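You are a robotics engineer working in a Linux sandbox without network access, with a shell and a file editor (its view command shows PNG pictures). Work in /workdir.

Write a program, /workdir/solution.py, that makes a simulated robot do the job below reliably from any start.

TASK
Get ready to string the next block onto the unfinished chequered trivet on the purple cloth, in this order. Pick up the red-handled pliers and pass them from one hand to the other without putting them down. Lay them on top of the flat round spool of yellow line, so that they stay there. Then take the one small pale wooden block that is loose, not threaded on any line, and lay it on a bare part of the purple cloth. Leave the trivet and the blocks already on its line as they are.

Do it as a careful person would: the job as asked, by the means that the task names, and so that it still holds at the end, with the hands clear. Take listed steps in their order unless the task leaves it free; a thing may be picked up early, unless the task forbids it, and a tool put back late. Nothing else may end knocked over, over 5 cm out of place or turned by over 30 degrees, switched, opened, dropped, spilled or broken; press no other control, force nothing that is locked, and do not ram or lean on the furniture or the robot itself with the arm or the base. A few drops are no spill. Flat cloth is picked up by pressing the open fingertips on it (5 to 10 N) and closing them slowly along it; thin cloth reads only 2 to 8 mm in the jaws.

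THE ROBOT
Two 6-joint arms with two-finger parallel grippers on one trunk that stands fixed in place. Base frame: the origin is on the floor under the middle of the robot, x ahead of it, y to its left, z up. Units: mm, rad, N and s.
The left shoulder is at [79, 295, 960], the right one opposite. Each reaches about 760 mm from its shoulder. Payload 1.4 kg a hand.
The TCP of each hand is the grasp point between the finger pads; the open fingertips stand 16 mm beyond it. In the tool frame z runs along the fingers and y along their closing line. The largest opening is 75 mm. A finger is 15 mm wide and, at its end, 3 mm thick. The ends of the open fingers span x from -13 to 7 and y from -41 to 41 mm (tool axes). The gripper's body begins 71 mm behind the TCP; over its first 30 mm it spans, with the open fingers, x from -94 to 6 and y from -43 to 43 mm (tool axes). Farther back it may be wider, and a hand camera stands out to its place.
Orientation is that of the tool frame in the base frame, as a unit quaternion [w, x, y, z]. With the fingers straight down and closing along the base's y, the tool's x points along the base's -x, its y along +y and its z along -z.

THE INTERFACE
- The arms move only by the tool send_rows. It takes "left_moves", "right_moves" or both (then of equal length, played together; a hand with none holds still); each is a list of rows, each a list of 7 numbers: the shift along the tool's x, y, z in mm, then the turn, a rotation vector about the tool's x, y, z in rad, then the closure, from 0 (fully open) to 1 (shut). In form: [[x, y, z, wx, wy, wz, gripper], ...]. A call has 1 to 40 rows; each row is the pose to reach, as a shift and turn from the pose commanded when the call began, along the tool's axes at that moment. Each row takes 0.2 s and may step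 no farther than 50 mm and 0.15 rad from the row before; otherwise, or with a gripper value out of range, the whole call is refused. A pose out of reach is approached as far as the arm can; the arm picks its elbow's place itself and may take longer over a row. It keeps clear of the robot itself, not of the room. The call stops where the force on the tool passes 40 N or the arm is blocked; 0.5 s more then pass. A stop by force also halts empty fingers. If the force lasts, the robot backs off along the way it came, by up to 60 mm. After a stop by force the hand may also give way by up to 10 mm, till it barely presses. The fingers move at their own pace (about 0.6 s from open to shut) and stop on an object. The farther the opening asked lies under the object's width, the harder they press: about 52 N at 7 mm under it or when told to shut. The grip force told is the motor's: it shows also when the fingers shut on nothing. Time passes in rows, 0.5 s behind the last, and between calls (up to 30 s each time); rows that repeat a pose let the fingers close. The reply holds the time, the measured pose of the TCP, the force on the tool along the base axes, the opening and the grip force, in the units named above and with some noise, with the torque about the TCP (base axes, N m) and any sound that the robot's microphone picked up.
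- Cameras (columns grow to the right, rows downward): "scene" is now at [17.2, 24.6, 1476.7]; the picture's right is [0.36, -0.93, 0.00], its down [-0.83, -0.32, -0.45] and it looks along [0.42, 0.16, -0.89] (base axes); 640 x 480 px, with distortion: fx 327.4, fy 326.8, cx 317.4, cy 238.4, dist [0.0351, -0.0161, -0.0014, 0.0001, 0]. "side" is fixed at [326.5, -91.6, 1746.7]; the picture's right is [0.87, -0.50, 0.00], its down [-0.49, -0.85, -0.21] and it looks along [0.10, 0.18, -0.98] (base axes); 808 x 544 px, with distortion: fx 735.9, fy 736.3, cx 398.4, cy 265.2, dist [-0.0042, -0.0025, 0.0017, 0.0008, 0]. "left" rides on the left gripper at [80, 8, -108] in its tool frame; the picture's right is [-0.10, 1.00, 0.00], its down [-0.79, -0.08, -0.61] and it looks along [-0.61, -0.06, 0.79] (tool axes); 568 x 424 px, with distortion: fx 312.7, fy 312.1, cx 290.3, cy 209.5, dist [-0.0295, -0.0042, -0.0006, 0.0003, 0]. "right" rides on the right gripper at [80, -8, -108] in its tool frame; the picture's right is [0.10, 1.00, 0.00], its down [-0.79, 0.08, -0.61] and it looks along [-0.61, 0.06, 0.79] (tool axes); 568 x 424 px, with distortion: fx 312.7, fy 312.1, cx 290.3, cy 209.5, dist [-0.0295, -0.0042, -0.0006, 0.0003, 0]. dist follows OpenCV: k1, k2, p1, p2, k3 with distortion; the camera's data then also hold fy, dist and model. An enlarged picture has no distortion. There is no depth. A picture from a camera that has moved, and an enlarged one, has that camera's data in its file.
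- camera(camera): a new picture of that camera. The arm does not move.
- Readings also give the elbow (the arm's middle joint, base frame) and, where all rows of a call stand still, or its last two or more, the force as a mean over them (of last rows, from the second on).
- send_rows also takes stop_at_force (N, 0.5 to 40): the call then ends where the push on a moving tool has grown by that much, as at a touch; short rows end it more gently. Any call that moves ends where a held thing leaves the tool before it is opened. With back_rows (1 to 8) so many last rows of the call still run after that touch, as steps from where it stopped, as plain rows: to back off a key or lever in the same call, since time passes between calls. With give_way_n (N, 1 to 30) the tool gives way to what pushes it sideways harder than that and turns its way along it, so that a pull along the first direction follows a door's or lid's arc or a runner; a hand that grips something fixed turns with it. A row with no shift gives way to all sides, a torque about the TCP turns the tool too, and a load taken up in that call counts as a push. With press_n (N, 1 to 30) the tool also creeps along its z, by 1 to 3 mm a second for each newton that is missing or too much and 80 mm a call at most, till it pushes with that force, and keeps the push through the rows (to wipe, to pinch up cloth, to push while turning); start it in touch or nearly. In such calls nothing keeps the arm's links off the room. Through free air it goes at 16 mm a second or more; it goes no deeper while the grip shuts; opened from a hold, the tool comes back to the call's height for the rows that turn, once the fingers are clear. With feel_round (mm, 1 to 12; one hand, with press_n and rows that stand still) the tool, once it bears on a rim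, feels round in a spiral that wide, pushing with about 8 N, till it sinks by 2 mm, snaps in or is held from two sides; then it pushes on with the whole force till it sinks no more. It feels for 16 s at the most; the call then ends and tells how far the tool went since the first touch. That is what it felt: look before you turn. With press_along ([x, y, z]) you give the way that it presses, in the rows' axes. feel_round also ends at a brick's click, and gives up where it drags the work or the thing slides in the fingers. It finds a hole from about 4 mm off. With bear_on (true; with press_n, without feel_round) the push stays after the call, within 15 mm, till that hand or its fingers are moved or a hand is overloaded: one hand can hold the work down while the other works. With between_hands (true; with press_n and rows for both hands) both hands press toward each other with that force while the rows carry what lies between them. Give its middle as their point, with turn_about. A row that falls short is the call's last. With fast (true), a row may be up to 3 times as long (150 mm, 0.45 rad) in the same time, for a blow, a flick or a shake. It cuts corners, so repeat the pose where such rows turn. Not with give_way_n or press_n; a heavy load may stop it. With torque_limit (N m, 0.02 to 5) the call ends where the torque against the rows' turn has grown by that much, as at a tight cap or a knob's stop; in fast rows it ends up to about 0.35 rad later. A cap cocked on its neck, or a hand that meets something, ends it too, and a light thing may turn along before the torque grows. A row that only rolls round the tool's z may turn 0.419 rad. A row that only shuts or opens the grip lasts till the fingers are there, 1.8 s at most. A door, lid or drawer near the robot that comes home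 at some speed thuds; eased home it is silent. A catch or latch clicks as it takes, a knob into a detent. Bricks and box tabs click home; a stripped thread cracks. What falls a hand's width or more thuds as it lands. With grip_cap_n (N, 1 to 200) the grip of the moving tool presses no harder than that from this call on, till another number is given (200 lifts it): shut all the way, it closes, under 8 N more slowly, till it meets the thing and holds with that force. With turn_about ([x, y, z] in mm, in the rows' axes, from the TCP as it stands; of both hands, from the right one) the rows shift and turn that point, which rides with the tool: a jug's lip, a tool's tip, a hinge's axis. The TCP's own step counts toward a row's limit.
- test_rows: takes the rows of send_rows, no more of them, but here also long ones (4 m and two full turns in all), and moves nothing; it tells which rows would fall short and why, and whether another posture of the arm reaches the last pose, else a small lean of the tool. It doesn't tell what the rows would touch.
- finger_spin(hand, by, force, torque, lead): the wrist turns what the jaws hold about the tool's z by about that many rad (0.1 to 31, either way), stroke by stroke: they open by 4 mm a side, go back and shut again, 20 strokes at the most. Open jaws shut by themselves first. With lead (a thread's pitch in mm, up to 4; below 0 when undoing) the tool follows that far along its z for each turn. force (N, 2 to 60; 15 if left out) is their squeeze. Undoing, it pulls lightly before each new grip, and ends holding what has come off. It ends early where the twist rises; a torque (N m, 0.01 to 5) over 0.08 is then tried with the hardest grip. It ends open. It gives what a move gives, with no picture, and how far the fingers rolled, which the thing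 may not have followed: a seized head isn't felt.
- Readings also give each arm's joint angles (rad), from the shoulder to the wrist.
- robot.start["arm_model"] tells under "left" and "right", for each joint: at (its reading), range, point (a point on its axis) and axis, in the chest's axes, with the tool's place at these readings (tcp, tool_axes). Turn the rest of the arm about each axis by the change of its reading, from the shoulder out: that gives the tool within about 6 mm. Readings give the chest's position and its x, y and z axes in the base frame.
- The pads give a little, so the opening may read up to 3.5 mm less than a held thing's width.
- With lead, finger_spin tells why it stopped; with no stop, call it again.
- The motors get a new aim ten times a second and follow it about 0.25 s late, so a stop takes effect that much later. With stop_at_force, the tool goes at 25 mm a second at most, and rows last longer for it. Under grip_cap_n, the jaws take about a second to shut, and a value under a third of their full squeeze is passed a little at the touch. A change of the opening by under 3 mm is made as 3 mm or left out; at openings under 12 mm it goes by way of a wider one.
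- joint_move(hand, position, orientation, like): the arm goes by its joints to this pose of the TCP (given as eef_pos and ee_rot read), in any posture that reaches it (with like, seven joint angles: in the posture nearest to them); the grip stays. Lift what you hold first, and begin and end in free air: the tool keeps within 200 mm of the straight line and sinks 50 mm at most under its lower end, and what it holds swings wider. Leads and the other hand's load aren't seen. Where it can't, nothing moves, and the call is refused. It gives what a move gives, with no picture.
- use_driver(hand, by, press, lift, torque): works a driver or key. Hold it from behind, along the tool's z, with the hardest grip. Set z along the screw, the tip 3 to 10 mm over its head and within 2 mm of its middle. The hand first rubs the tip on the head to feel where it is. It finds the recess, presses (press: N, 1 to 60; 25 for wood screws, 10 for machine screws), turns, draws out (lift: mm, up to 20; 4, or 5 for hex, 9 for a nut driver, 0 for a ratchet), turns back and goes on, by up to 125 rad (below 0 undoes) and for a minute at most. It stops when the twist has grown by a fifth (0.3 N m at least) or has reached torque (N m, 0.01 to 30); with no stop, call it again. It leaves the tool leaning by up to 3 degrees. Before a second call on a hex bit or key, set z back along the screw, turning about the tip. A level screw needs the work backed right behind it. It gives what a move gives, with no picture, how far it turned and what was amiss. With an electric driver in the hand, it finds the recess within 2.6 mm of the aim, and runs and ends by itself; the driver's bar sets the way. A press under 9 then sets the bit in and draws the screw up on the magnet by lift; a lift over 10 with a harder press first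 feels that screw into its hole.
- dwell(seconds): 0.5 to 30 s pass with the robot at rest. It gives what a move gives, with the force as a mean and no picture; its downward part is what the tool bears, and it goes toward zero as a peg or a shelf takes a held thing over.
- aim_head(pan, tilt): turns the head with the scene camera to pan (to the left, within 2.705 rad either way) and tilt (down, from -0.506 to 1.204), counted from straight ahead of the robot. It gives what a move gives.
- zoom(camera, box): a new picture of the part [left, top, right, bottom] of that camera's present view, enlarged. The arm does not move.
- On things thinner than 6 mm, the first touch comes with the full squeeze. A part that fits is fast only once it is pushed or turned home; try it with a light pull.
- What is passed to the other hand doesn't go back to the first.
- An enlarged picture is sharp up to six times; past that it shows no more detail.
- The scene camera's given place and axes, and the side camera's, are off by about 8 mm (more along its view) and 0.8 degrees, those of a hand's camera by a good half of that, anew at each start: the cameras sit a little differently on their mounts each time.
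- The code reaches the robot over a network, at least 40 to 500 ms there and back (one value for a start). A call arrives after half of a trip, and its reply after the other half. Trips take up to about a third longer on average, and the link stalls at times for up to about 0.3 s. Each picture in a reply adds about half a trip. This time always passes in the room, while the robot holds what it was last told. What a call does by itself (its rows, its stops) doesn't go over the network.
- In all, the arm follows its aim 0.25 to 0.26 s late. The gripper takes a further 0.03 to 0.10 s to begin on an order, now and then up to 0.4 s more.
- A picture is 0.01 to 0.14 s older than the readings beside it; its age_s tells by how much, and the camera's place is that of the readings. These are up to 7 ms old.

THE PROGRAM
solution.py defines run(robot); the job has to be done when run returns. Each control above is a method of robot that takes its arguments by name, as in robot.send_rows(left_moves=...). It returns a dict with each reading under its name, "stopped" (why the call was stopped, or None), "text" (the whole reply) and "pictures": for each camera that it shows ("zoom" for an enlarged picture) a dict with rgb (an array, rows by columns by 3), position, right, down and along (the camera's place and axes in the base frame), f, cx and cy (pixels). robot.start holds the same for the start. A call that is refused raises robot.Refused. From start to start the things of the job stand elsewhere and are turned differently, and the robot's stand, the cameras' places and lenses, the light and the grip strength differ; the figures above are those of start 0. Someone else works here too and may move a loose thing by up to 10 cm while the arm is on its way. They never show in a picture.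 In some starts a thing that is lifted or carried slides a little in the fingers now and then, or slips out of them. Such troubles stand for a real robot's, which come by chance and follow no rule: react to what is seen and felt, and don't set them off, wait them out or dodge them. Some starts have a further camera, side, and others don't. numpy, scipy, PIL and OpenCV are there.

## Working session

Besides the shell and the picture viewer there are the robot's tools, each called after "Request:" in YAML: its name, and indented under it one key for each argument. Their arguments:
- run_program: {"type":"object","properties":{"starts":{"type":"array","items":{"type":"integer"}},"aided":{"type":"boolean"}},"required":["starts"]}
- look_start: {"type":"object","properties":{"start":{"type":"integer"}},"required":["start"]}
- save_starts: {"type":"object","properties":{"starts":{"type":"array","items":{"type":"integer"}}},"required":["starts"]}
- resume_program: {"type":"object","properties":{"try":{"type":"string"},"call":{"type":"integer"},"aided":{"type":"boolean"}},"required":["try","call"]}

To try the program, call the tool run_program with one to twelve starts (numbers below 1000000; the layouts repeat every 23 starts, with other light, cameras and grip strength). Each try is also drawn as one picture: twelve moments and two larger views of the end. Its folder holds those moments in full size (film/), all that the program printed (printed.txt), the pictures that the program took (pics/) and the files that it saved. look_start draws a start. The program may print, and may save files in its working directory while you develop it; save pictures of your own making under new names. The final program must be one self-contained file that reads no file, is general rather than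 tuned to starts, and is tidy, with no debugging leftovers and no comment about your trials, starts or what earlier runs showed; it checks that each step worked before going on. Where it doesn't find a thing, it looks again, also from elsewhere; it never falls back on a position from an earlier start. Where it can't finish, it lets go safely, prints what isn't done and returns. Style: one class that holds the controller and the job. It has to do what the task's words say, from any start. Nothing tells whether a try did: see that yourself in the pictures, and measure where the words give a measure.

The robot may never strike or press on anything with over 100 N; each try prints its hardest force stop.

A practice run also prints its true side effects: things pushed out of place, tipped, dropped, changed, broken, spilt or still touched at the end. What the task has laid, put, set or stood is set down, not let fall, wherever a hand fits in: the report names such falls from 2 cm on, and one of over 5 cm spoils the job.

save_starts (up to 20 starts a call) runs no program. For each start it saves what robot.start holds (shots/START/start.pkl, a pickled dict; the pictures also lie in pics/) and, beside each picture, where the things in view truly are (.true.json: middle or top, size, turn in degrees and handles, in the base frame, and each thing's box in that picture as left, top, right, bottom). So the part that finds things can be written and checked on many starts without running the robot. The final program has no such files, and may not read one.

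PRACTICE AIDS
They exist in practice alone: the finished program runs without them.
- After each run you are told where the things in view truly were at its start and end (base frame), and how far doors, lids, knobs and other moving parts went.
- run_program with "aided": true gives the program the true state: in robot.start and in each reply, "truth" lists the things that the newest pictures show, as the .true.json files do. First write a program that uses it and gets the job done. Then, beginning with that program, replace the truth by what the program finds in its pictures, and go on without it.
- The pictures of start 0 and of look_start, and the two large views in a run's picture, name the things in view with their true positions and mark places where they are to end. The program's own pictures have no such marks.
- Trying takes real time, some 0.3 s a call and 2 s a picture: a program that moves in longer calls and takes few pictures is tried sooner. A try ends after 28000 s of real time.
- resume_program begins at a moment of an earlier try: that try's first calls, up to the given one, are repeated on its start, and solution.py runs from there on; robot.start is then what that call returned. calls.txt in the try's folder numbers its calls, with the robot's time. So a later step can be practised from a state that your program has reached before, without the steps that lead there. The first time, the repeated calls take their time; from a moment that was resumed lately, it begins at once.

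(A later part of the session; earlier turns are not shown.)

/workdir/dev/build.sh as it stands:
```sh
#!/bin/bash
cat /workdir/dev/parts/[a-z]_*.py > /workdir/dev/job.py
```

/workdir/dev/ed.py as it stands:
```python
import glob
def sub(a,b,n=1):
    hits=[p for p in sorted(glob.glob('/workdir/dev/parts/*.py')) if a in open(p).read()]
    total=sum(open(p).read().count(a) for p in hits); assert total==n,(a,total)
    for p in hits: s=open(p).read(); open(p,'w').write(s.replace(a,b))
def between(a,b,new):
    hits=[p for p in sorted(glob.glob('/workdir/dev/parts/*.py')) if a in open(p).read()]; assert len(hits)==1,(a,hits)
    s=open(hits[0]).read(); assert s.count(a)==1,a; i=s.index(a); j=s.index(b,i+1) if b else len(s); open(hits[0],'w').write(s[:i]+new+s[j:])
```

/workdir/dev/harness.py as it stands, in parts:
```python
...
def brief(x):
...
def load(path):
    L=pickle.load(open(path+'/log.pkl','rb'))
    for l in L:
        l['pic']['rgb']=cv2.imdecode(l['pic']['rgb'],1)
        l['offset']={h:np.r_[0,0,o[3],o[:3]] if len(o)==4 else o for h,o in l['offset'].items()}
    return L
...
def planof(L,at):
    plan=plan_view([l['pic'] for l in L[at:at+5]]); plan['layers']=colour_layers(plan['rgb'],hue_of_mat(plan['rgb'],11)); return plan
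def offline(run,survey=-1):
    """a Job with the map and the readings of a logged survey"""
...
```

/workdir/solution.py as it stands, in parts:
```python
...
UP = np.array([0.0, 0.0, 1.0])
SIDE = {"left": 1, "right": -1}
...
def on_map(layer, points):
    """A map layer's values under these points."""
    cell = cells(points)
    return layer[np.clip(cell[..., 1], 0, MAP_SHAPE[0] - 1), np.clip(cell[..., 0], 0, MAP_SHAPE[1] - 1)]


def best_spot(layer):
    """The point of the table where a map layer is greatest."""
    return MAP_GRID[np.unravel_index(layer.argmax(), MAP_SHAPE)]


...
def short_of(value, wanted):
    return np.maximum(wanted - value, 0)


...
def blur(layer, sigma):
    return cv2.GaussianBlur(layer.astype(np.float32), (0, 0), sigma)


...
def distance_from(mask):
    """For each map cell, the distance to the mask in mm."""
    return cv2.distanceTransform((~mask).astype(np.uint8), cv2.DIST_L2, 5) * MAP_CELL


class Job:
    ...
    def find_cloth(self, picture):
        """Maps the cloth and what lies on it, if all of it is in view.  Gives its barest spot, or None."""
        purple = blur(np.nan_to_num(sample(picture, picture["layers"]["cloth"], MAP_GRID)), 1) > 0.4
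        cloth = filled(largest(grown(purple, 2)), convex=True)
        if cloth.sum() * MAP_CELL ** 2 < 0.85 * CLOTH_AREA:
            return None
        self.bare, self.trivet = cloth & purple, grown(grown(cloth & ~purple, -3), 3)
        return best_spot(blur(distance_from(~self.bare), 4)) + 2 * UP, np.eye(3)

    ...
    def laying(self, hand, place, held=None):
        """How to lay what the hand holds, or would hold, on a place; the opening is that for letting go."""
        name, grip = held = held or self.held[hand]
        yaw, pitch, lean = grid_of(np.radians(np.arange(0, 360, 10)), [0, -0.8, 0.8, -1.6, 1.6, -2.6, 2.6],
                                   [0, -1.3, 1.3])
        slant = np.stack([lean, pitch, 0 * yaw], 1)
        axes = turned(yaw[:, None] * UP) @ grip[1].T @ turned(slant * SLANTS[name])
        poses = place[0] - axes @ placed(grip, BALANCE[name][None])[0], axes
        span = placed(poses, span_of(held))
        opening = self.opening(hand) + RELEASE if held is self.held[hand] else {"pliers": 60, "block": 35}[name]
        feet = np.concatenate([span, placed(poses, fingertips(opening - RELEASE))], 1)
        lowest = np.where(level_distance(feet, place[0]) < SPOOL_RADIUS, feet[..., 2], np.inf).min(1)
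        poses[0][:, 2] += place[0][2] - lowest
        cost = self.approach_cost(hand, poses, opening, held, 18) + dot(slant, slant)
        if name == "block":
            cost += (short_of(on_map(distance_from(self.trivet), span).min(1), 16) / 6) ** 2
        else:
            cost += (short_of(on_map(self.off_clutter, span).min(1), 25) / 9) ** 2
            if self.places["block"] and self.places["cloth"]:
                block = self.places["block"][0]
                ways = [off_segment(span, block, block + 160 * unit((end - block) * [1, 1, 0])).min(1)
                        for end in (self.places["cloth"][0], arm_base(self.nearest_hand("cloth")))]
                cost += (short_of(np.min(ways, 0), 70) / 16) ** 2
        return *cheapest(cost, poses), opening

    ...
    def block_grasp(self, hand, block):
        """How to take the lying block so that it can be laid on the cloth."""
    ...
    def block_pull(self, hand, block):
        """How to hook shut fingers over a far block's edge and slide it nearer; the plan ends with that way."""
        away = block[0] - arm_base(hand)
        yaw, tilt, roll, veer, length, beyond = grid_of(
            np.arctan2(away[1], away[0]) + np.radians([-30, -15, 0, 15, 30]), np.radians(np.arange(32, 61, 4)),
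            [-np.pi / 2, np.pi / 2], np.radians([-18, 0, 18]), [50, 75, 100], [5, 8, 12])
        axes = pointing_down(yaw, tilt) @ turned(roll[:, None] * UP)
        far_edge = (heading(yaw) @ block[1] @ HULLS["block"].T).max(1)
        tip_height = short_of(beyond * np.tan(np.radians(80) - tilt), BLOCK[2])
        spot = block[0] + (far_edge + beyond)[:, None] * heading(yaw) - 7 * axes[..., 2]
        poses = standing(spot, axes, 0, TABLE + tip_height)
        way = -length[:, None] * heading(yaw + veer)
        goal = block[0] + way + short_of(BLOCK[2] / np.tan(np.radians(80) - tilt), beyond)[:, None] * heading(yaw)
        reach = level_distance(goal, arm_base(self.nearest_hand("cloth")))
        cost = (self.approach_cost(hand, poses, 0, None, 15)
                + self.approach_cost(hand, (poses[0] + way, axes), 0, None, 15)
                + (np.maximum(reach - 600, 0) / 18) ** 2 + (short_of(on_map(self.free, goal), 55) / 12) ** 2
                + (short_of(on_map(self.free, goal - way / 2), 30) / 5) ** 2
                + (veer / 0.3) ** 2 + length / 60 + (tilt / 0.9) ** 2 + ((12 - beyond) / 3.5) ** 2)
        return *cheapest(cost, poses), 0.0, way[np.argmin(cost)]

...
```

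View /workdir/runs/020_start100/film.png

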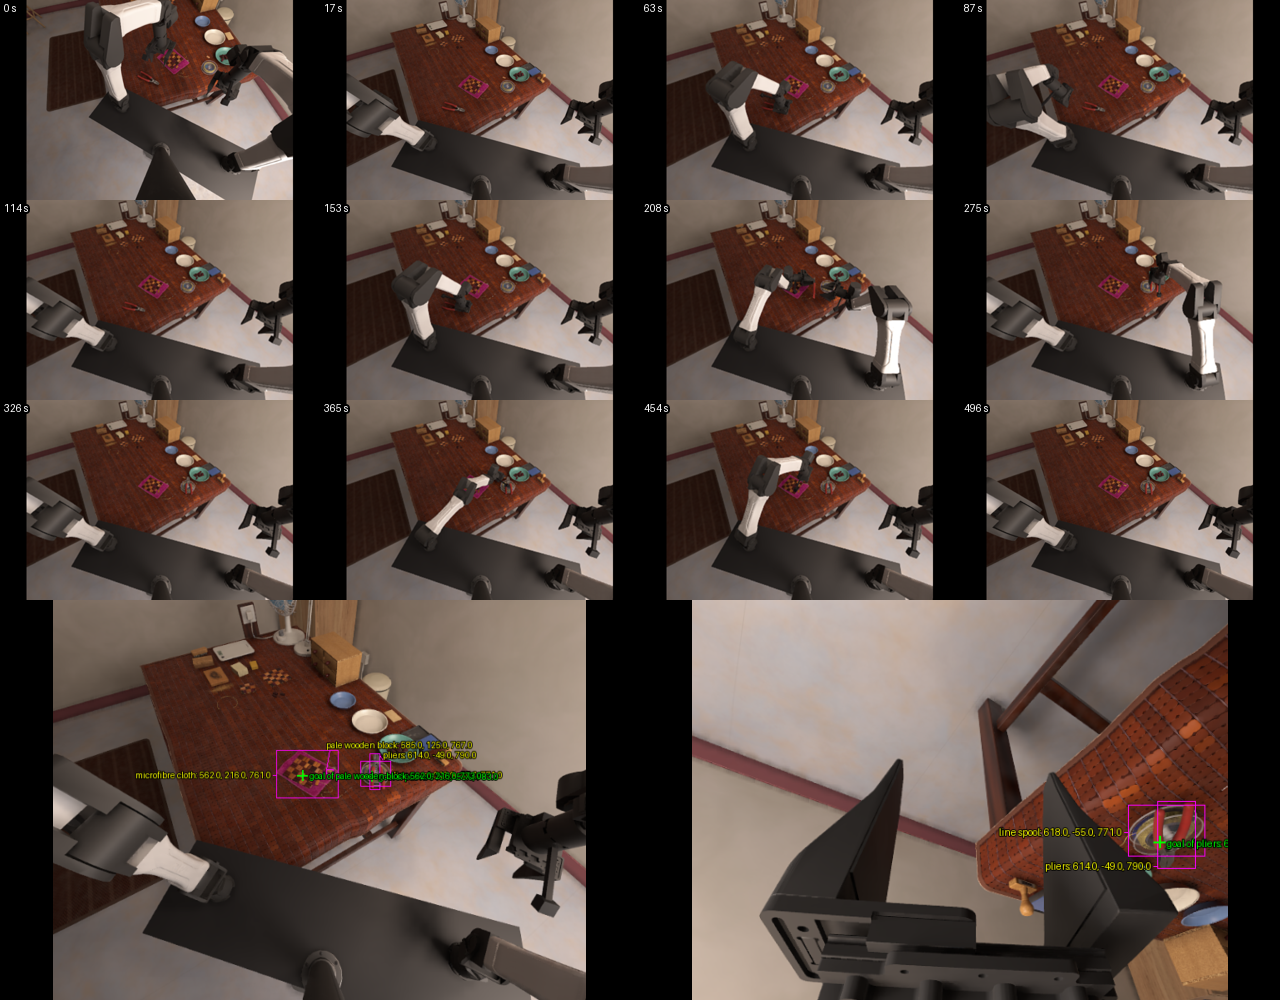

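```bash
cd /workdir; cp solution.py dev/job_v020.py; for d in runs/020_*; do echo $d; cat $d/printed.txt; done; ls runs/020_start101 runs/020_start101/film; grep -h "pull_block\|block_pull" runs/01[4-9]*/dbg.txt | cut -c1-220 | head -60
```

```text
runs/020_start100
runs/020_start101
runs/020_start102
runs/020_start103
runs/020_start104
runs/020_start105
runs/020_start101:
calls.txt
film
film.png
pics
printed.txt
solution.py

runs/020_start101/film:
00_0s.png
01_17s.png
02_49s.png
03_63s.png
04_89s.png
05_112s.png
06_132s.png
07_174s.png
08_214s.png
09_232s.png
10_277s.png
11_294s.png
  15.1   > pull_block
  15.1    = block_pull left (3.8, [686.9  29.6 772.3] z(-38,48) x[-0.62 -0.79 -0.  ], 0.0, [-78.8  61.5  -0. ])
  15.1    = block_pull right (22.7, [683.6  39.2 776.4] z(-1,52) x[ 0.02  1.   -0.  ], 0.0, [-47.2  16.5  -0. ])
  15.1    = block_pull left (3.8, [686.9  29.6 772.3] z(-38,48) x[-0.62 -0.79 -0.  ], 0.0, [-78.8  61.5  -0. ])
  40.0    = block_pull left (3.3, [686.9  29.7 772.3] z(-38,48) x[-0.62 -0.79 -0.  ], 0.0, [-78.8  61.5  -0. ])
  63.3   < pull_block  True
 221.6   > pull_block
 221.6    = block_pull left (1.8, [664.5  56.3 773.8] z(-22,36) x[-0.37 -0.93 -0.  ], 0.0, [-46.4  18.6  -0. ])
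 221.6    = block_pull right (8.1, [664.   65.3 772.8] z(17,56) x[ 0.28 -0.96 -0.  ], 0.0, [-75.   2.  -0.])
 221.6    = block_pull left (1.8, [664.5  56.3 773.8] z(-22,36) x[-0.37 -0.93 -0.  ], 0.0, [-46.4  18.6  -0. ])
 246.6    = block_pull left (1.4, [664.3  56.4 773.8] z(-22,36) x[-0.37 -0.93 -0.  ], 0.0, [-46.4  18.6  -0. ])
 268.6   < pull_block  True
  15.7   > pull_block
  15.7    = block_pull left (3.7, [686.8  29.9 772.3] z(-38,48) x[-0.62 -0.79 -0.  ], 0.0, [-78.9  61.5  -0. ])
  15.7    = block_pull right (inf, [687.7  37.3 776.8] z(-1,32) x[-0.02 -1.   -0.  ], 0.0, [-47.2  16.5  -0. ])
  15.7    = block_pull left (3.7, [686.8  29.9 772.3] z(-38,48) x[-0.62 -0.79 -0.  ], 0.0, [-78.9  61.5  -0. ])
  43.6    = block_pull left (3.3, [686.8  29.9 772.3] z(-38,48) x[-0.62 -0.79 -0.  ], 0.0, [-78.9  61.5  -0. ])
  67.9   < pull_block  True
 357.4   > pull_block
 357.4    = block_pull left (2.9, [701.5  40.6 772.6] z(-22,44) x[-0.37 -0.93 -0.  ], 0.0, [-69.6  28.   -0. ])
 357.4    = block_pull right (12.1, [696.6  45.5 775.5] z(-2,60) x[ 0.03  1.   -0.  ], 0.0, [-75.   2.  -0.])
 357.4    = block_pull left (2.9, [701.5  40.6 772.6] z(-22,44) x[-0.37 -0.93 -0.  ], 0.0, [-69.6  28.   -0. ])
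 380.0    = block_pull left (2.4, [701.9  40.5 772.6] z(-22,44) x[-0.37 -0.93 -0.  ], 0.0, [-69.6  28.   -0. ])
 399.7   < pull_block  True
  14.9   > pull_block
  14.9    = block_pull left (3.7, [686.7  29.8 772.3] z(-38,48) x[-0.62 -0.79 -0.  ], 0.0, [-78.8  61.5  -0. ])
  14.9    = block_pull right (inf, [687.6  37.3 776.8] z(-1,32) x[-0.02 -1.   -0.  ], 0.0, [-47.2  16.5  -0. ])
  14.9    = block_pull left (3.7, [686.7  29.8 772.3] z(-38,48) x[-0.62 -0.79 -0.  ], 0.0, [-78.8  61.5  -0. ])
  36.2    = block_pull left (3.2, [686.7  29.9 772.3] z(-38,48) x[-0.62 -0.79 -0.  ], 0.0, [-78.8  61.5  -0. ])
  58.4   < pull_block  True
 372.8   > pull_block
 372.8    = block_pull left (2.6, [665.4  -2.4 772.6] z(-12,44) x[-0.2  -0.98 -0.  ], 0.0, [-73.4  15.2  -0. ])
 372.8    = block_pull right (5.7, [661.3   1.3 772.3] z(12,48) x[ 0.21 -0.98 -0.  ], 0.0, [-49.7   5.4  -0. ])
 372.8    = block_pull left (2.6, [665.4  -2.4 772.6] z(-12,44) x[-0.2  -0.98 -0.  ], 0.0, [-73.4  15.2  -0. ])
 394.3    = block_pull left (2.0, [665.   -2.4 772.6] z(-12,44) x[-0.2  -0.98 -0.  ], 0.0, [-73.4  15.2  -0. ])
 416.0   < pull_block  True
 194.4   > pull_block
 194.4    = block_pull left (4.0, [741.8 105.2 772.7] z(-1,52) x[-0.02 -1.   -0.  ], 0.0, [-100.     1.9   -0. ])
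 194.4    = block_pull right (inf, [738.7 105.6 776.8] z(1,32) x[ 0.02 -1.   -0.  ], 0.0, [-47.9  14.4  -0. ])
 194.4    = block_pull left (4.0, [741.8 105.2 772.7] z(-1,52) x[-0.02 -1.   -0.  ], 0.0, [-100.     1.9   -0. ])
 213.4    = block_pull left (2.5, [743.  105.2 772.6] z(-1,44) x[-0.02 -1.   -0.  ], 0.0, [-100.     1.9   -0. ])
 236.0   < pull_block  True
 209.7   > pull_block
 209.7    = block_pull left (5.5, [734.3 143.8 772.6] z(2,44) x[ 0.03 -1.   -0.  ], 0.0, [-94.1 -33.9  -0. ])
 209.7    = block_pull right (inf, [730.3 143.9 776.8] z(4,32) x[ 0.07 -1.   -0.  ], 0.0, [-48.5  12.3  -0. ])
 209.7    = block_pull left (5.5, [734.3 143.8 772.6] z(2,44) x[ 0.03 -1.   -0.  ], 0.0, [-94.1 -33.9  -0. ])
 228.7    = block_pull left (4.6, [734.2 143.8 772.6] z(2,44) x[ 0.03 -1.   -0.  ], 0.0, [-94.1 -33.9  -0. ])
 248.8   < pull_block  True
```

```bash
cd /workdir; ls runs/020_start100/pics | tail -12; python - <<'E'
import cv2,glob,numpy as np
rows=[]
for s in range(100,106):
    fs=sorted(glob.glob(f'/workdir/runs/020_start{s}/pics/*zoom*.png'))[-4:]
    ims=[cv2.imread(f) for f in fs]
    rows.append(np.hstack([cv2.resize(i,(400,300)) for i in ims[1:3]]))
cv2.imwrite('/workdir/dev/m1.png',np.hstack([np.vstack(rows[:3]),np.vstack(rows[3:])]))
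E
```

```text
171_left.json
171_left.png
177_scene.json
177_scene.png
178_zoom.json
178_zoom.png
179_zoom.json
179_zoom.png
180_zoom.json
180_zoom.png
181_zoom.json
181_zoom.png
```

View /workdir/dev/m1.png

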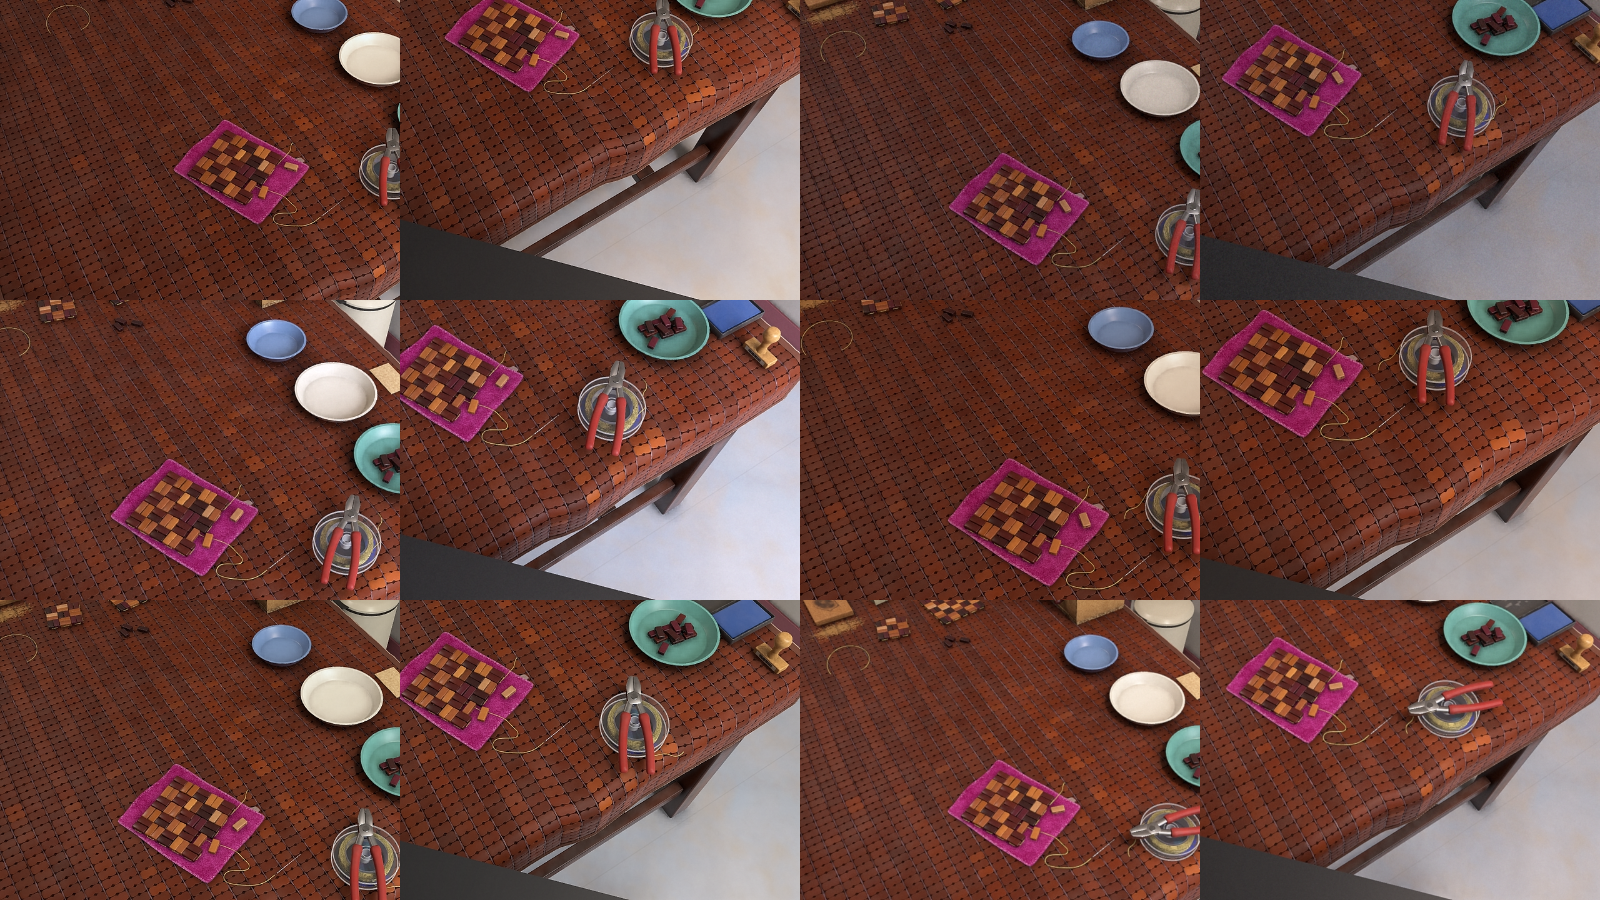

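```bash
cd /workdir; python - <<'E'
import cv2,glob,numpy as np
ims=[]
for s in range(100,106):
    fs=sorted(glob.glob(f'/workdir/runs/020_start{s}/pics/*left.png')+glob.glob(f'/workdir/runs/020_start{s}/pics/*right.png'))
    ims.append(cv2.imread(fs[-1]))
cv2.imwrite('/workdir/dev/m1.png',np.vstack([np.hstack(ims[:3]),np.hstack(ims[3:])]))
E
```

```text
(no output)
```

View /workdir/dev/m1.png

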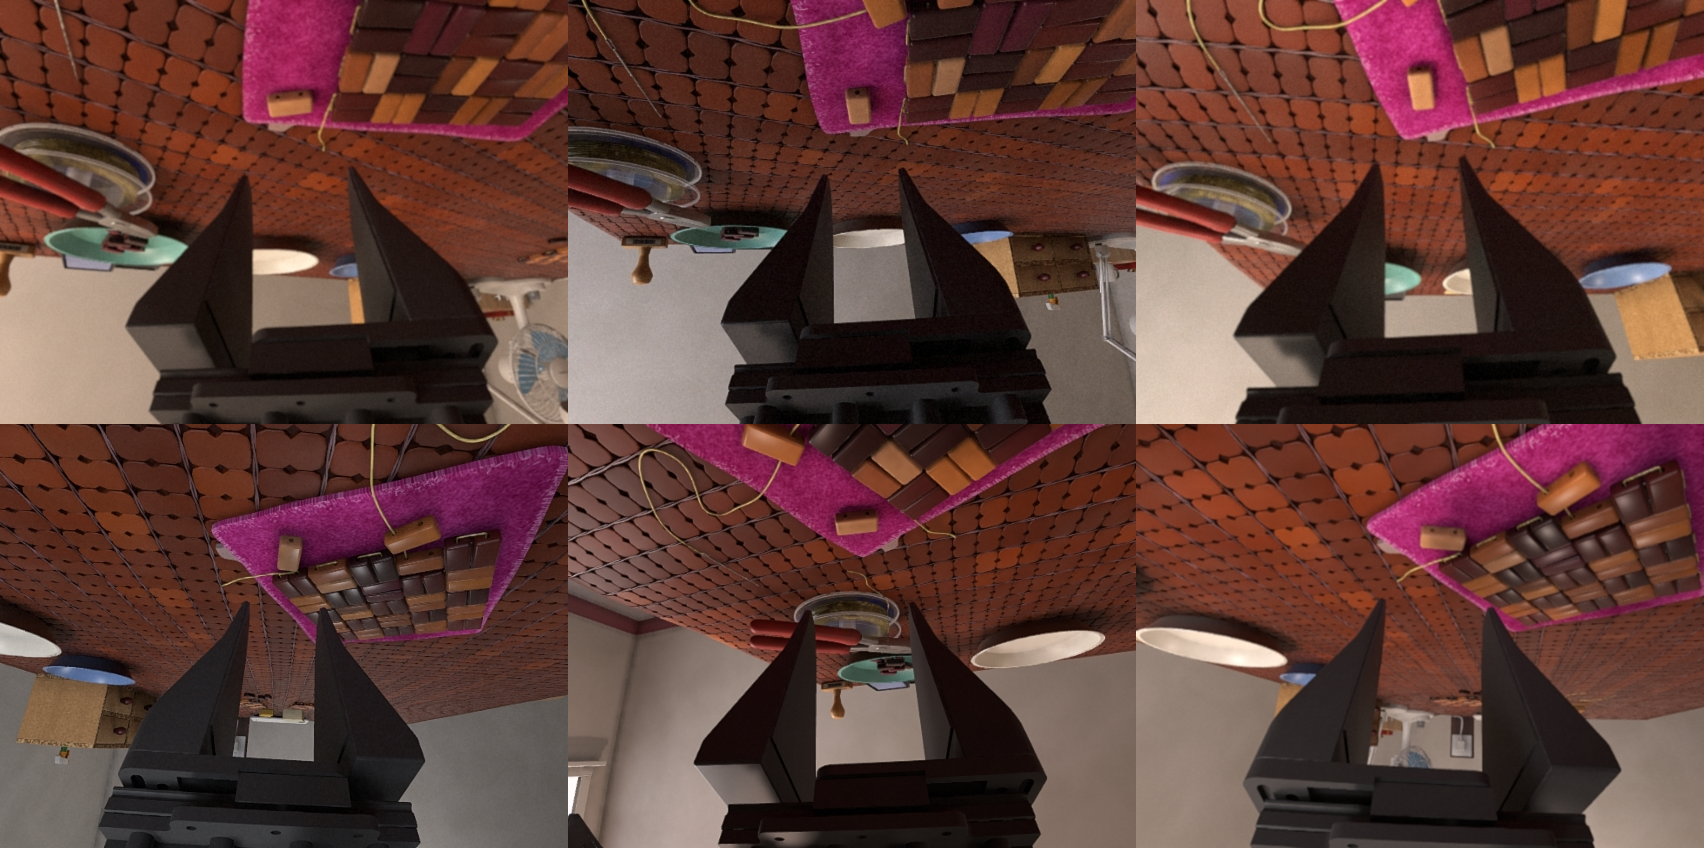

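```bash
cd /workdir; sed -n 80,140p dev/harness.py; cat > dev/t18.py <<'E'
import sys,glob; sys.path.insert(0,'/workdir/dev')
from harness import *
def margins(block,yaw,cloth):
    n=np.array([np.cos(np.radians(73)),np.sin(np.radians(73))]); t=np.array([n[1],-n[0]])
    d=np.array(block[:2])-np.array(cloth[:2])
    c,s=np.cos(np.radians(yaw)),np.sin(np.radians(yaw))
    P=d+np.array([[12.5*a*c-6.5*b*s,12.5*a*s+6.5*b*c] for a in(-1,1) for b in(-1,1)])
    edge=np.array([10,-47])@n-13
    A,B,C=np.array([-110,-63]),np.array([36,-123]),np.array([110,66])
    def off(P,A,B):
        u=(B-A)/np.linalg.norm(B-A); return (P-A)@np.array([-u[1],u[0]])
    return 'rel %s yaw %4d  trivet gap %.0f  edge %.0f  far edge %.0f | centre: %.0f %.0f %.0f'%(d,yaw,edge-(P@n).max(),off(P,A,B).min(),off(P,B,C).min(),edge-d@n,off(d,A,B),off(d,B,C))
if __name__=='__main__':
  for pat in sys.argv[1:]:
    for d in sorted(glob.glob('/workdir/runs/%s*'%pat)):
        try: log=pickle.load(open(d+'/log.pkl','rb'))
        except Exception: continue
        T=log[-1]['T']
        if 'pale wooden block' not in T: continue
        b=T['pale wooden block']; c=log[5]['T']['microfibre cloth']['centre']
        pl=[l['places']['cloth'] for l in log if l['places']['cloth']]
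        print(d[-12:],b['centre'][2],margins(b['centre'],b['yaw'],c))
E
python dev/t18.py 014 015 017 019; python - <<'E'
import sys; sys.path.insert(0,'/workdir/dev')
from t18 import *
for b,y,c in [((585,125),-97,(562,216)),((475,161),161,(456,251)),((464,166),149,(456,251)),((506,133),42,(491,216)),((505,128),31,(491,216)),((508,133),-63,(491,216))]: print(margins(b,y,c))
E
```

```text
Dev.laying=_laying
def dev_run(robot):
    j=Dev(robot); t=time.process_time()
    try: j.work()
    finally: j.pr('END cpu %.0f'%(time.process_time()-t),j.laid); j.save()
def load(path):
    L=pickle.load(open(path+'/log.pkl','rb'))
    for l in L:
        l['pic']['rgb']=cv2.imdecode(l['pic']['rgb'],1)
        l['offset']={h:np.r_[0,0,o[3],o[:3]] if len(o)==4 else o for h,o in l['offset'].items()}
    return L
def true_pliers(t):
    yaw=np.radians(t['yaw']); v=heading(yaw+np.pi/2); c=np.array(t['centre'],float)
    return lying(*(c+v*8*np.sign((np.array(t['handles'][0])-c)@v))[:2],yaw,c[2])
def true_block(t): return lying(t['centre'][0],t['centre'][1],np.radians(t['yaw']),t['centre'][2])
def prep(l,frame='base'):
    """a logged hand picture as look() would give it"""
    h=l['cam']; p=dict(l['pic']); pos,ax=compose(inverse(l['reading'][h]),p['pose']); p['pose']=(pos+l['mount'][h][0],ax)
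    p['raw']=p['layers']=colour_layers(p['rgb'],hue_of_mat(p['rgb'],l['hue'][h])); p=hidden(p,gripper_pieces(l['opening'][h]))
    if frame=='base': p['pose']=compose(offset_pose(l['reading'][h],l['offset'][h]),p['pose'])
    return p
def draw(p,outline,pose,im=None,s=1,col=(0,255,0)):
    if im is None: im=cv2.resize((255*(p['rgb'][...,::-1]/255.)**.75).astype(np.uint8),None,fx=s,fy=s,interpolation=cv2.INTER_CUBIC)
    poses=(pose[0][None],pose[1][None])
    q=dict(p,layers={o[0]:np.zeros((2,2),np.float32) for o in outline})
    for u in project(p,across_outline(q,outline,poses,[0.])[0])[0]: cv2.circle(im,tuple(int(round(v)) for v in (u+.5)*s-.5),1,col,-1)
    return im
def sheet(ims,n,path='/workdir/dev/m1.png'):
    h=max(i.shape[0] for i in ims); w=max(i.shape[1] for i in ims); ims=[np.pad(i,((0,h-i.shape[0]),(0,w-i.shape[1]),(0,0))) for i in ims]
    while len(ims)%n: ims.append(ims[0]*0)
    cv2.imwrite(path,np.vstack([np.hstack(ims[i:i+n]) for i in range(0,len(ims),n)]))
RUNS=['008_start7','008_start14','008_start15','009_start8','009_start18','009_start30','009_start3']
ID=(np.zeros(3),np.eye(3))
def planof(L,at):
    plan=plan_view([l['pic'] for l in L[at:at+5]]); plan['layers']=colour_layers(plan['rgb'],hue_of_mat(plan['rgb'],11)); return plan
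def offline(run,survey=-1):
    """a Job with the map and the readings of a logged survey"""
    import types
    run='/workdir/runs/'+run.replace('_','_start'); L=load(run); m=pickle.load(open(run+'/maps.pkl','rb'))[survey]; l=L[m['at']]
    st={}
    for h in SIDE:
        p,R=l['reading'][h]; x,y,z,w=Rotation.from_matrix(R).as_quat()
        st.update({h+'_eef_pos':p,h+'_ee_rot':[w,x,y,z],h+'_joint angles':np.insert(l['joints'][h],2,0),h+'_opening':l['opening'][h]})
    j=Job(types.SimpleNamespace(start=st))
    for k in('table','bare','trivet','clutter'): setattr(j,k,np.unpackbits(m[k]).reshape(MAP_SHAPE)>0)
    j.places=dict(m['places']); j.offset={h:l['offset'][h].copy() for h in SIDE}; j.mat_yaw=l['mat_yaw']; j.L=L; j.at=m['at']; j.eye=l['pic']['pose'][0]
    j.laid['pliers']=bool(j.places['pliers']) and j.places['pliers'][0][2]>780
    j.note('block',j.places['block']); return j
rel [ 23 -91] yaw  -97  trivet gap 12  edge 11  far edge 14 | centre: 25 25 24
rel [ 19 -90] yaw  161  trivet gap 19  edge 17  far edge 15 | centre: 25 24 28
rel [  8 -85] yaw  149  trivet gap 15  edge 16  far edge 27 | centre: 24 25 40
rel [ 15 -83] yaw   42  trivet gap 6  edge 15  far edge 23 | centre: 20 29 34
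rel [ 14 -88] yaw   31  trivet gap 11  edge 10  far edge 20 | centre: 25 24 33
rel [ 17 -83] yaw  -63  trivet gap 6  edge 17  far edge 19 | centre: 19 30 32Traceback (most recent call last):
  File "/workdir/dev/t18.py", line 21, in <module>
    pl=[l['places']['cloth'] for l in log if l['places']['cloth']]
                                             ~~~~~~~~~~~^^^^^^^^^
KeyError: 'cloth'
```

```bash
cd /workdir; sed -i "/pl=\[l/d" dev/t18.py; python dev/t18.py 014 015 017 019
```

```text
/014_start10 766.0 rel [  9. -87.] yaw  151  trivet gap 17  edge 15  far edge 25 | centre: 26 23 38
/014_start11 766.0 rel [ 17. -82.] yaw   47  trivet gap 4  edge 17  far edge 22 | centre: 18 31 33
/014_start12 764.0 rel [ 124. -141.] yaw   29  trivet gap 30  edge 3  far edge -101 | centre: 44 17 -89
s/014_start4 767.0 rel [ 16. -89.] yaw   -3  trivet gap 16  edge 14  far edge 17 | centre: 25 24 31
s/014_start6 767.0 rel [ 15. -89.] yaw -135  trivet gap 12  edge 9  far edge 21 | centre: 26 23 32
s/014_start9 767.0 rel [ 18. -91.] yaw  170  trivet gap 19  edge 14  far edge 15 | centre: 27 23 28
/015_start12 764.0 rel [ 123. -143.] yaw   36  trivet gap 32  edge 1  far edge -101 | centre: 46 15 -88
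/015_start13 764.0 rel [ 171. -216.] yaw  -81  trivet gap 87  edge -49  far edge -172 | centre: 102 -35 -160
/015_start14 767.0 rel [ 13. -90.] yaw  -31  trivet gap 18  edge 13  far edge 20 | centre: 27 22 33
/015_start15 764.0 rel [  68. -257.] yaw   94  trivet gap 157  edge -126  far edge -90 | centre: 171 -112 -79
/015_start16 767.0 rel [ 13. -90.] yaw  -40  trivet gap 16  edge 12  far edge 20 | centre: 27 22 33
/015_start17 767.0 rel [ 12. -87.] yaw   66  trivet gap 11  edge 11  far edge 28 | centre: 25 24 35
s/017_start0 767.0 rel [ 15. -89.] yaw -133  trivet gap 12  edge 9  far edge 21 | centre: 26 23 32
/017_start12 767.0 rel [ 16. -90.] yaw   29  trivet gap 13  edge 9  far edge 18 | centre: 26 23 31
/017_start13 766.0 rel [ 13. -76.] yaw  -68  trivet gap 0  edge 21  far edge 25 | centre: 14 35 39
/017_start15 767.0 rel [-53. -67.] yaw   87  trivet gap 11  edge 4  far edge 93 | centre: 25 18 103
s/019_start1 767.0 rel [ 11. -91.] yaw   81  trivet gap 16  edge 6  far edge 26 | centre: 29 20 35
/019_start18 767.0 rel [ 11. -91.] yaw  125  trivet gap 16  edge 8  far edge 21 | centre: 29 20 35
/019_start19 767.0 rel [ 12. -88.] yaw -132  trivet gap 12  edge 9  far edge 25 | centre: 26 23 35
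s/019_start2 767.0 rel [ 12. -92.] yaw -151  trivet gap 16  edge 6  far edge 21 | centre: 29 20 34
/019_start20 767.0 rel [ 17. -88.] yaw  -86  trivet gap 10  edge 11  far edge 19 | centre: 24 25 30
/019_start21 767.0 rel [ 19. -91.] yaw  171  trivet gap 18  edge 14  far edge 14 | centre: 26 23 27
/019_start22 766.0 rel [ 13. -88.] yaw  167  trivet gap 18  edge 15  far edge 21 | centre: 25 24 34
```

```bash
cd /workdir; for r in 014_start11 019_start22 019_start20; do echo $r; awk '/> put_down .* cloth/{p=1} p' runs/$r/dbg.txt | cut -c1-200 | grep -v "^$" | head -20; done
```

```text
014_start11
 240.2   > put_down right cloth
 240.2    = laying right (0.2, [506.4 113.5 779.3] z(49,32) x[-0.56 -0.63 -0.53], 21.2)
 245.9    move r [492.  98. 842.] err [-1.9 -0.5 -4.4] [-0.4  0.3  0.5] trim [1. 1. 4.] op 12.2 
 245.9    sight #33 r cloth [509.5 117.  762. ]@0  off [  8. -19.  -4.] [-0.7  0.8  3.3] 
 245.9    = laying right (0.1, [506.4 113.5 779.3] z(49,32) x[-0.56 -0.63 -0.53], 21.2)
 248.6    move r [501. 107. 822.] err [1.6 1.8 4.6] [ 0.4  0.3 -0. ] trim [0. 1. 2.] op 12.2 
 248.6    sight #34 r cloth [509.5 117.  762. ]@0  off [  9. -19.  -5.] [-0.7  0.5  3.2] 
 252.2    move r [500. 107. 793.] err [-2.8 -2.3 -3.1] [-0.3  0.1 -0.1] trim [2. 2. 3.] op 12.2 
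 252.2    sight #35 r cloth [509.5 117.  762. ]@0  off [  9. -17.  -6.] [-0.7  0.4  3.5] 
 255.3    move r [510. 115. 779.] err [3.4 1.9 6.8] [ 0.8 -0.6 -0.3] trim [2. 2. 3.] op 12.2 nolearn
 255.3    sight #36 r cloth [509.5 117.  762. ]@0  off [  8. -16.  -6.] [-0.8  0.2  3.6] 
 257.6    move r [511. 119. 785.] err [2.8 2.2 4.8] [ 0.5 -0.5 -0.1] trim [2. 2. 3.] op 12.2 nolearn
 259.0    grip r (21.2) 21.2 0.0
 260.7    move r [506. 114. 789.] err [-0.3 -0.1 -1.6] [-0.  0. -0.] trim [2. 2. 4.] op 21.2 
 261.8    grip r (33.2) 33.1 0.1
 264.6    move r [500. 107. 831.] err [1.7 1.7 1.1] [ 0.2 -0.3  0. ] trim [1. 1. 4.] op 33.1 
 264.6   < put_down  [511.6 120.6 767. ] z(-134,179) x[0.64 0.76 0.02]
 273.4    move r [ 290. -359.  962.] err [0.1 0.8 1.7] [0.3 0.1 0.3] trim [1. 1. 3.] op 33.1 
 274.6   survey #38 {'pliers': '[ 516.6 -109.7  790. ]@129', 'spool': '[503.1 -95.8 782. ]@60', 'block': '[514.3 123.7 764. ]@47', 'cloth': '[509.5 117.  762. ]@0'} yaw 45.8 {'pliers': np.True_, 'bloc
 274.6  < lay_block  None
019_start22
 268.4   > put_down left cloth
 268.4    = laying left (0.0, [508.3 162.9 779.5] z(-12,20) x[-0.92  0.2  -0.34], 21.2)
 273.8    move l [496. 166. 847.] err [-0.4  0.9 -1.7] [ 0.2  0.1 -0.2] trim [1. 0. 2.] op 12.2 
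 273.8    sight #39 l cloth [512.5 162.  762. ]@0  off [-28.  -0.  -6.] [-0.1  1.2  3.9] 
 273.8    = laying left (0.0, [508.3 162.9 779.5] z(-12,20) x[-0.92  0.2  -0.34], 21.2)
 276.6    move l [501. 164. 821.] err [-0.3 -0.2  2.6] [-0.1  0.1  0.1] trim [1. 0. 1.] op 12.2 
 276.6    sight #40 l cloth [512.5 162.  762. ]@0  off [-28.  -0.  -6.] [-0.2  1.1  3.8] 
 280.2    move l [504. 163. 797.] err [-0.8 -0.8 -0.4] [-0.2 -0.1 -0.1] trim [2. 1. 1.] op 12.2 
 280.2    sight #41 l cloth [512.5 162.  762. ]@0  off [-29.   1.  -5.] [-0.3  1.2  3.9] 
 283.8    move l [509. 162. 777.] err [ 1.1 -0.6  4.3] [-0.2 -0.2 -0. ] trim [2. 1. 1.] op 12.2 nolearn
 283.8    sight #42 l cloth [512.5 162.  762. ]@0  off [-28.   1.  -6.] [-0.2  1.3  4. ] 
 286.2    move l [513. 162. 780.] err [ 1.9 -0.7  2.3] [-0.  -0.2 -0. ] trim [2. 1. 1.] op 12.2 nolearn
 287.3    grip l (21.2) 21.3 0.0
 289.1    move l [507. 163. 786.] err [-1.5  0.4 -2. ] [0.1 0.5 0. ] trim [2. 0. 2.] op 21.3 
 290.2    grip l (33.2) 33.1 0.0
 293.4    move l [501. 166. 835.] err [ 2.3  0.3 -0.1] [ 0.1 -0.3  0. ] trim [1. 0. 2.] op 33.1 
 293.4   < put_down  [515.1 161.4 764. ] z(173,180) x[-0.99  0.17 -0.  ]
 302.7    move l [132. 529. 961.] err [ 2.1 -1.3  1.4] [-0.5 -0.  -0.1] trim [0. 1. 2.] op 33.1 
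 303.9   survey #44 {'pliers': '[549.2 -29.6 790. ]@50', 'spool': '[555.8 -21.5 782. ]@140', 'block': '[515.4 161.5 764. ]@165', 'cloth': '[512.5 162.  762. ]@0'} yaw 45.0 {'pliers': np.True_, 'block'
 303.9  < lay_block  None
019_start20
 279.8   > put_down left cloth
 279.8    = laying left (0.0, [581.9 130.3 788. ] z(3,37) x[-0.8  -0.05 -0.6 ], 33.5)
 284.2    move l [563. 128. 859.] err [ 3.5 -0.8  4.7] [-0.1  0.   0. ] trim [ 4. -1.  1.] op 24.5 
 284.2    sight #39 l cloth [586.  130.5 762. ]@0  off [ 4. -1.  4.] [-0.9 -1.1  0.4] 
 284.2    = laying left (0.0, [581.9 130.3 788. ] z(3,37) x[-0.8  -0.05 -0.6 ], 33.5)
 286.8    move l [567. 130. 828.] err [-2.5  0.4  2.3] [0.4 0.  0.1] trim [ 5. -1. -1.] op 24.5 
 286.8    sight #40 l cloth [586.  130.5 762. ]@0  off [4. 0. 4.] [-1.1 -1.2  0.4] 
 289.9    move l [576. 130. 807.] err [-0.6 -0.3  2.1] [-0.2  0.   0.2] trim [ 5. -1. -2.] op 24.5 
 289.9    sight #41 l cloth [586.  130.5 762. ]@0  off [3. 0. 3.] [-1.1 -1.2  0.5] 
 293.0    move l [582. 131. 785.] err [-0.4  0.8  4.1] [-0.3 -0.8  0. ] trim [ 5. -1. -2.] op 24.5 nolearn
 293.0    sight #42 l cloth [586.  130.5 762. ]@0  off [3. 0. 4.] [-1.1 -1.1  0.5] 
 294.9    move l [582. 131. 788.] err [0.6 0.2 1. ] [-0.1 -0.7  0.1] trim [ 5. -1. -2.] op 24.5 nolearn
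 295.9    grip l (33.5) 33.1 0.0
 297.5    move l [577. 131. 797.] err [-0.9 -0.2 -0.6] [-0.  -0.4 -0.3] trim [ 6. -1. -1.] op 33.1 
 299.3    grip l (45.5) 45.4 0.0
 301.9    move l [563. 131. 832.] err [-0.8 -0.4 -2.4] [-0.   0.4 -0.4] trim [ 6. -1. -0.] op 45.4 
 301.9   < put_down  [585.9 131.2 763.9] z(159,179) x[-0.  1. -0.]
 312.7    move l [134. 525. 992.] err [ 4.3 -4.9 31.9] [-0.2 -0.3  0.2] trim [  4.   1. -16.] op 45.4 
 313.8   survey #44 {'pliers': '[571.4 -97.  790. ]@131', 'spool': '[559.5 -89.9 782. ]@-30', 'block': '[590.6 131.7 764. ]@96', 'cloth': '[586.  130.5 762. ]@0'} yaw 45.0 {'pliers': np.True_, 'block'
 313.8  < lay_block  None
```

```bash
cd /workdir; python - <<'E'
import sys; sys.path.insert(0,'/workdir/dev')
from ed import *
sub('''span).min(1), 16) / 6) ** 2''','''span).min(1), 18) / 5) ** 2''')
sub('''        return best_spot(blur(distance_from(~self.bare), 4)) + 2 * UP, np.eye(3)''',
'''        room = np.minimum(distance_from(~self.bare), distance_from(self.trivet) - 3)
        return best_spot(blur(room, 4)) + 2 * UP, np.eye(3)''')
sub('''                + (short_of(on_map(self.free, goal - way / 2), 30) / 5) ** 2
''','''                + (short_of(on_map(self.free, goal - way / 2), 30) / 5) ** 2
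                + (short_of(on_map(distance_from(self.bare), goal), 30) / 6) ** 2
''')
E
dev/build.sh; cat > dev/wrapper.py <<'E'
import sys; sys.path.insert(0,'/workdir/dev')
from harness import dev_run as run
E
cat > dev/t19.py <<'E'
import sys,glob; sys.path.insert(0,'/workdir/dev')
from harness import *
for run in sys.argv[1:]:
    j=offline(run,0); plan=planof(j.L,j.at); old=j.places['cloth'][0]; j.places['cloth']=j.find_cloth(plan)
    print(run,old,j.places['cloth'][0],brief(j.block_pull('left',j.places['block'])), [brief(j.block_grasp(h,j.places['block'])[0]) for h in SIDE])
E
python dev/t19.py 019_1 019_2 019_18 019_19 019_20 019_21 019_22 017_12 017_15 015_14 015_16; cp dev/wrapper.py solution.py
```

```text
019_1 [509.5 118.5 762. ] [508. 117. 762.] (1.7, [628.2  76.2 774.4] z(-7,32) x[-0.12 -0.99 -0.  ], 0.0, [-49.7   5.8  -0. ]) ['3.2', 'inf']
019_2 [574.  115.5 762. ] [574. 114. 762.] (5.5, [659.2 111.8 773.2] z(12,40) x[-0.2   0.98 -0.  ], 0.0, [-86.8 -49.6  -0. ]) ['4.1', 'inf']
019_18 [550. 162. 762.] [550.  160.5 762. ] (3.6, [742.6 105.2 772.3] z(-1,48) x[-0.02 -1.   -0.  ], 0.0, [-100.     1.9   -0. ]) ['inf', 'inf']
019_19 [508.  133.5 762. ] [508. 132. 762.] (1.7, [625.9  48.4 774.4] z(-9,32) x[-0.16 -0.99 -0.  ], 0.0, [-49.3   8.1  -0. ]) ['3.3', '2.5']
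019_20 [586.  130.5 762. ] [586. 129. 762.] (5.4, [735.1 144.  772.6] z(2,44) x[ 0.03 -1.   -0.  ], 0.0, [-70.6 -25.4  -0. ]) ['inf', 'inf']
019_21 [499.  199.5 762. ] [500.5 198.  762. ] (1.8, [681.9  74.4 773.8] z(-20,36) x[-0.34 -0.94 -0.  ], 0.0, [-47.  17.  -0.]) ['2.8', 'inf']
019_22 [512.5 162.  762. ] [512.5 160.5 762. ] (1.7, [524.8  57.1 774.4] z(-13,32) x[-0.22 -0.97 -0.  ], 0.0, [-48.7  11.2  -0. ]) ['1.4', '2.4']
017_12 [505. 138. 762.] [505.  136.5 762. ] (3.7, [686.7  29.8 772.3] z(-38,48) x[-0.62 -0.79 -0.  ], 0.0, [-78.8  61.5  -0. ]) ['inf', 'inf']
017_15 [499.  -19.5 762. ] [499.  -22.5 762. ] (inf, [ 620.9 -216.8  776.8] z(-72,32) x[-0.95 -0.31 -0.  ], 0.0, [ 0.2 50.  -0. ]) ['inf', '2.7']
015_14 [434.5 112.5 762. ] [434.5 111.  762. ] (3.5, [563.  131.6 774.4] z(-47,32) x[-0.74 -0.68 -0.  ], 0.0, [-20.7  45.5  -0. ]) ['1.0', 'inf']
015_16 [514. 111. 762.] [514.  109.5 762. ] (1.8, [643.4  -7.  773.8] z(-13,36) x[-0.23 -0.97 -0.  ], 0.0, [-48.7  11.3  -0. ]) ['2.5', '4.0']
```

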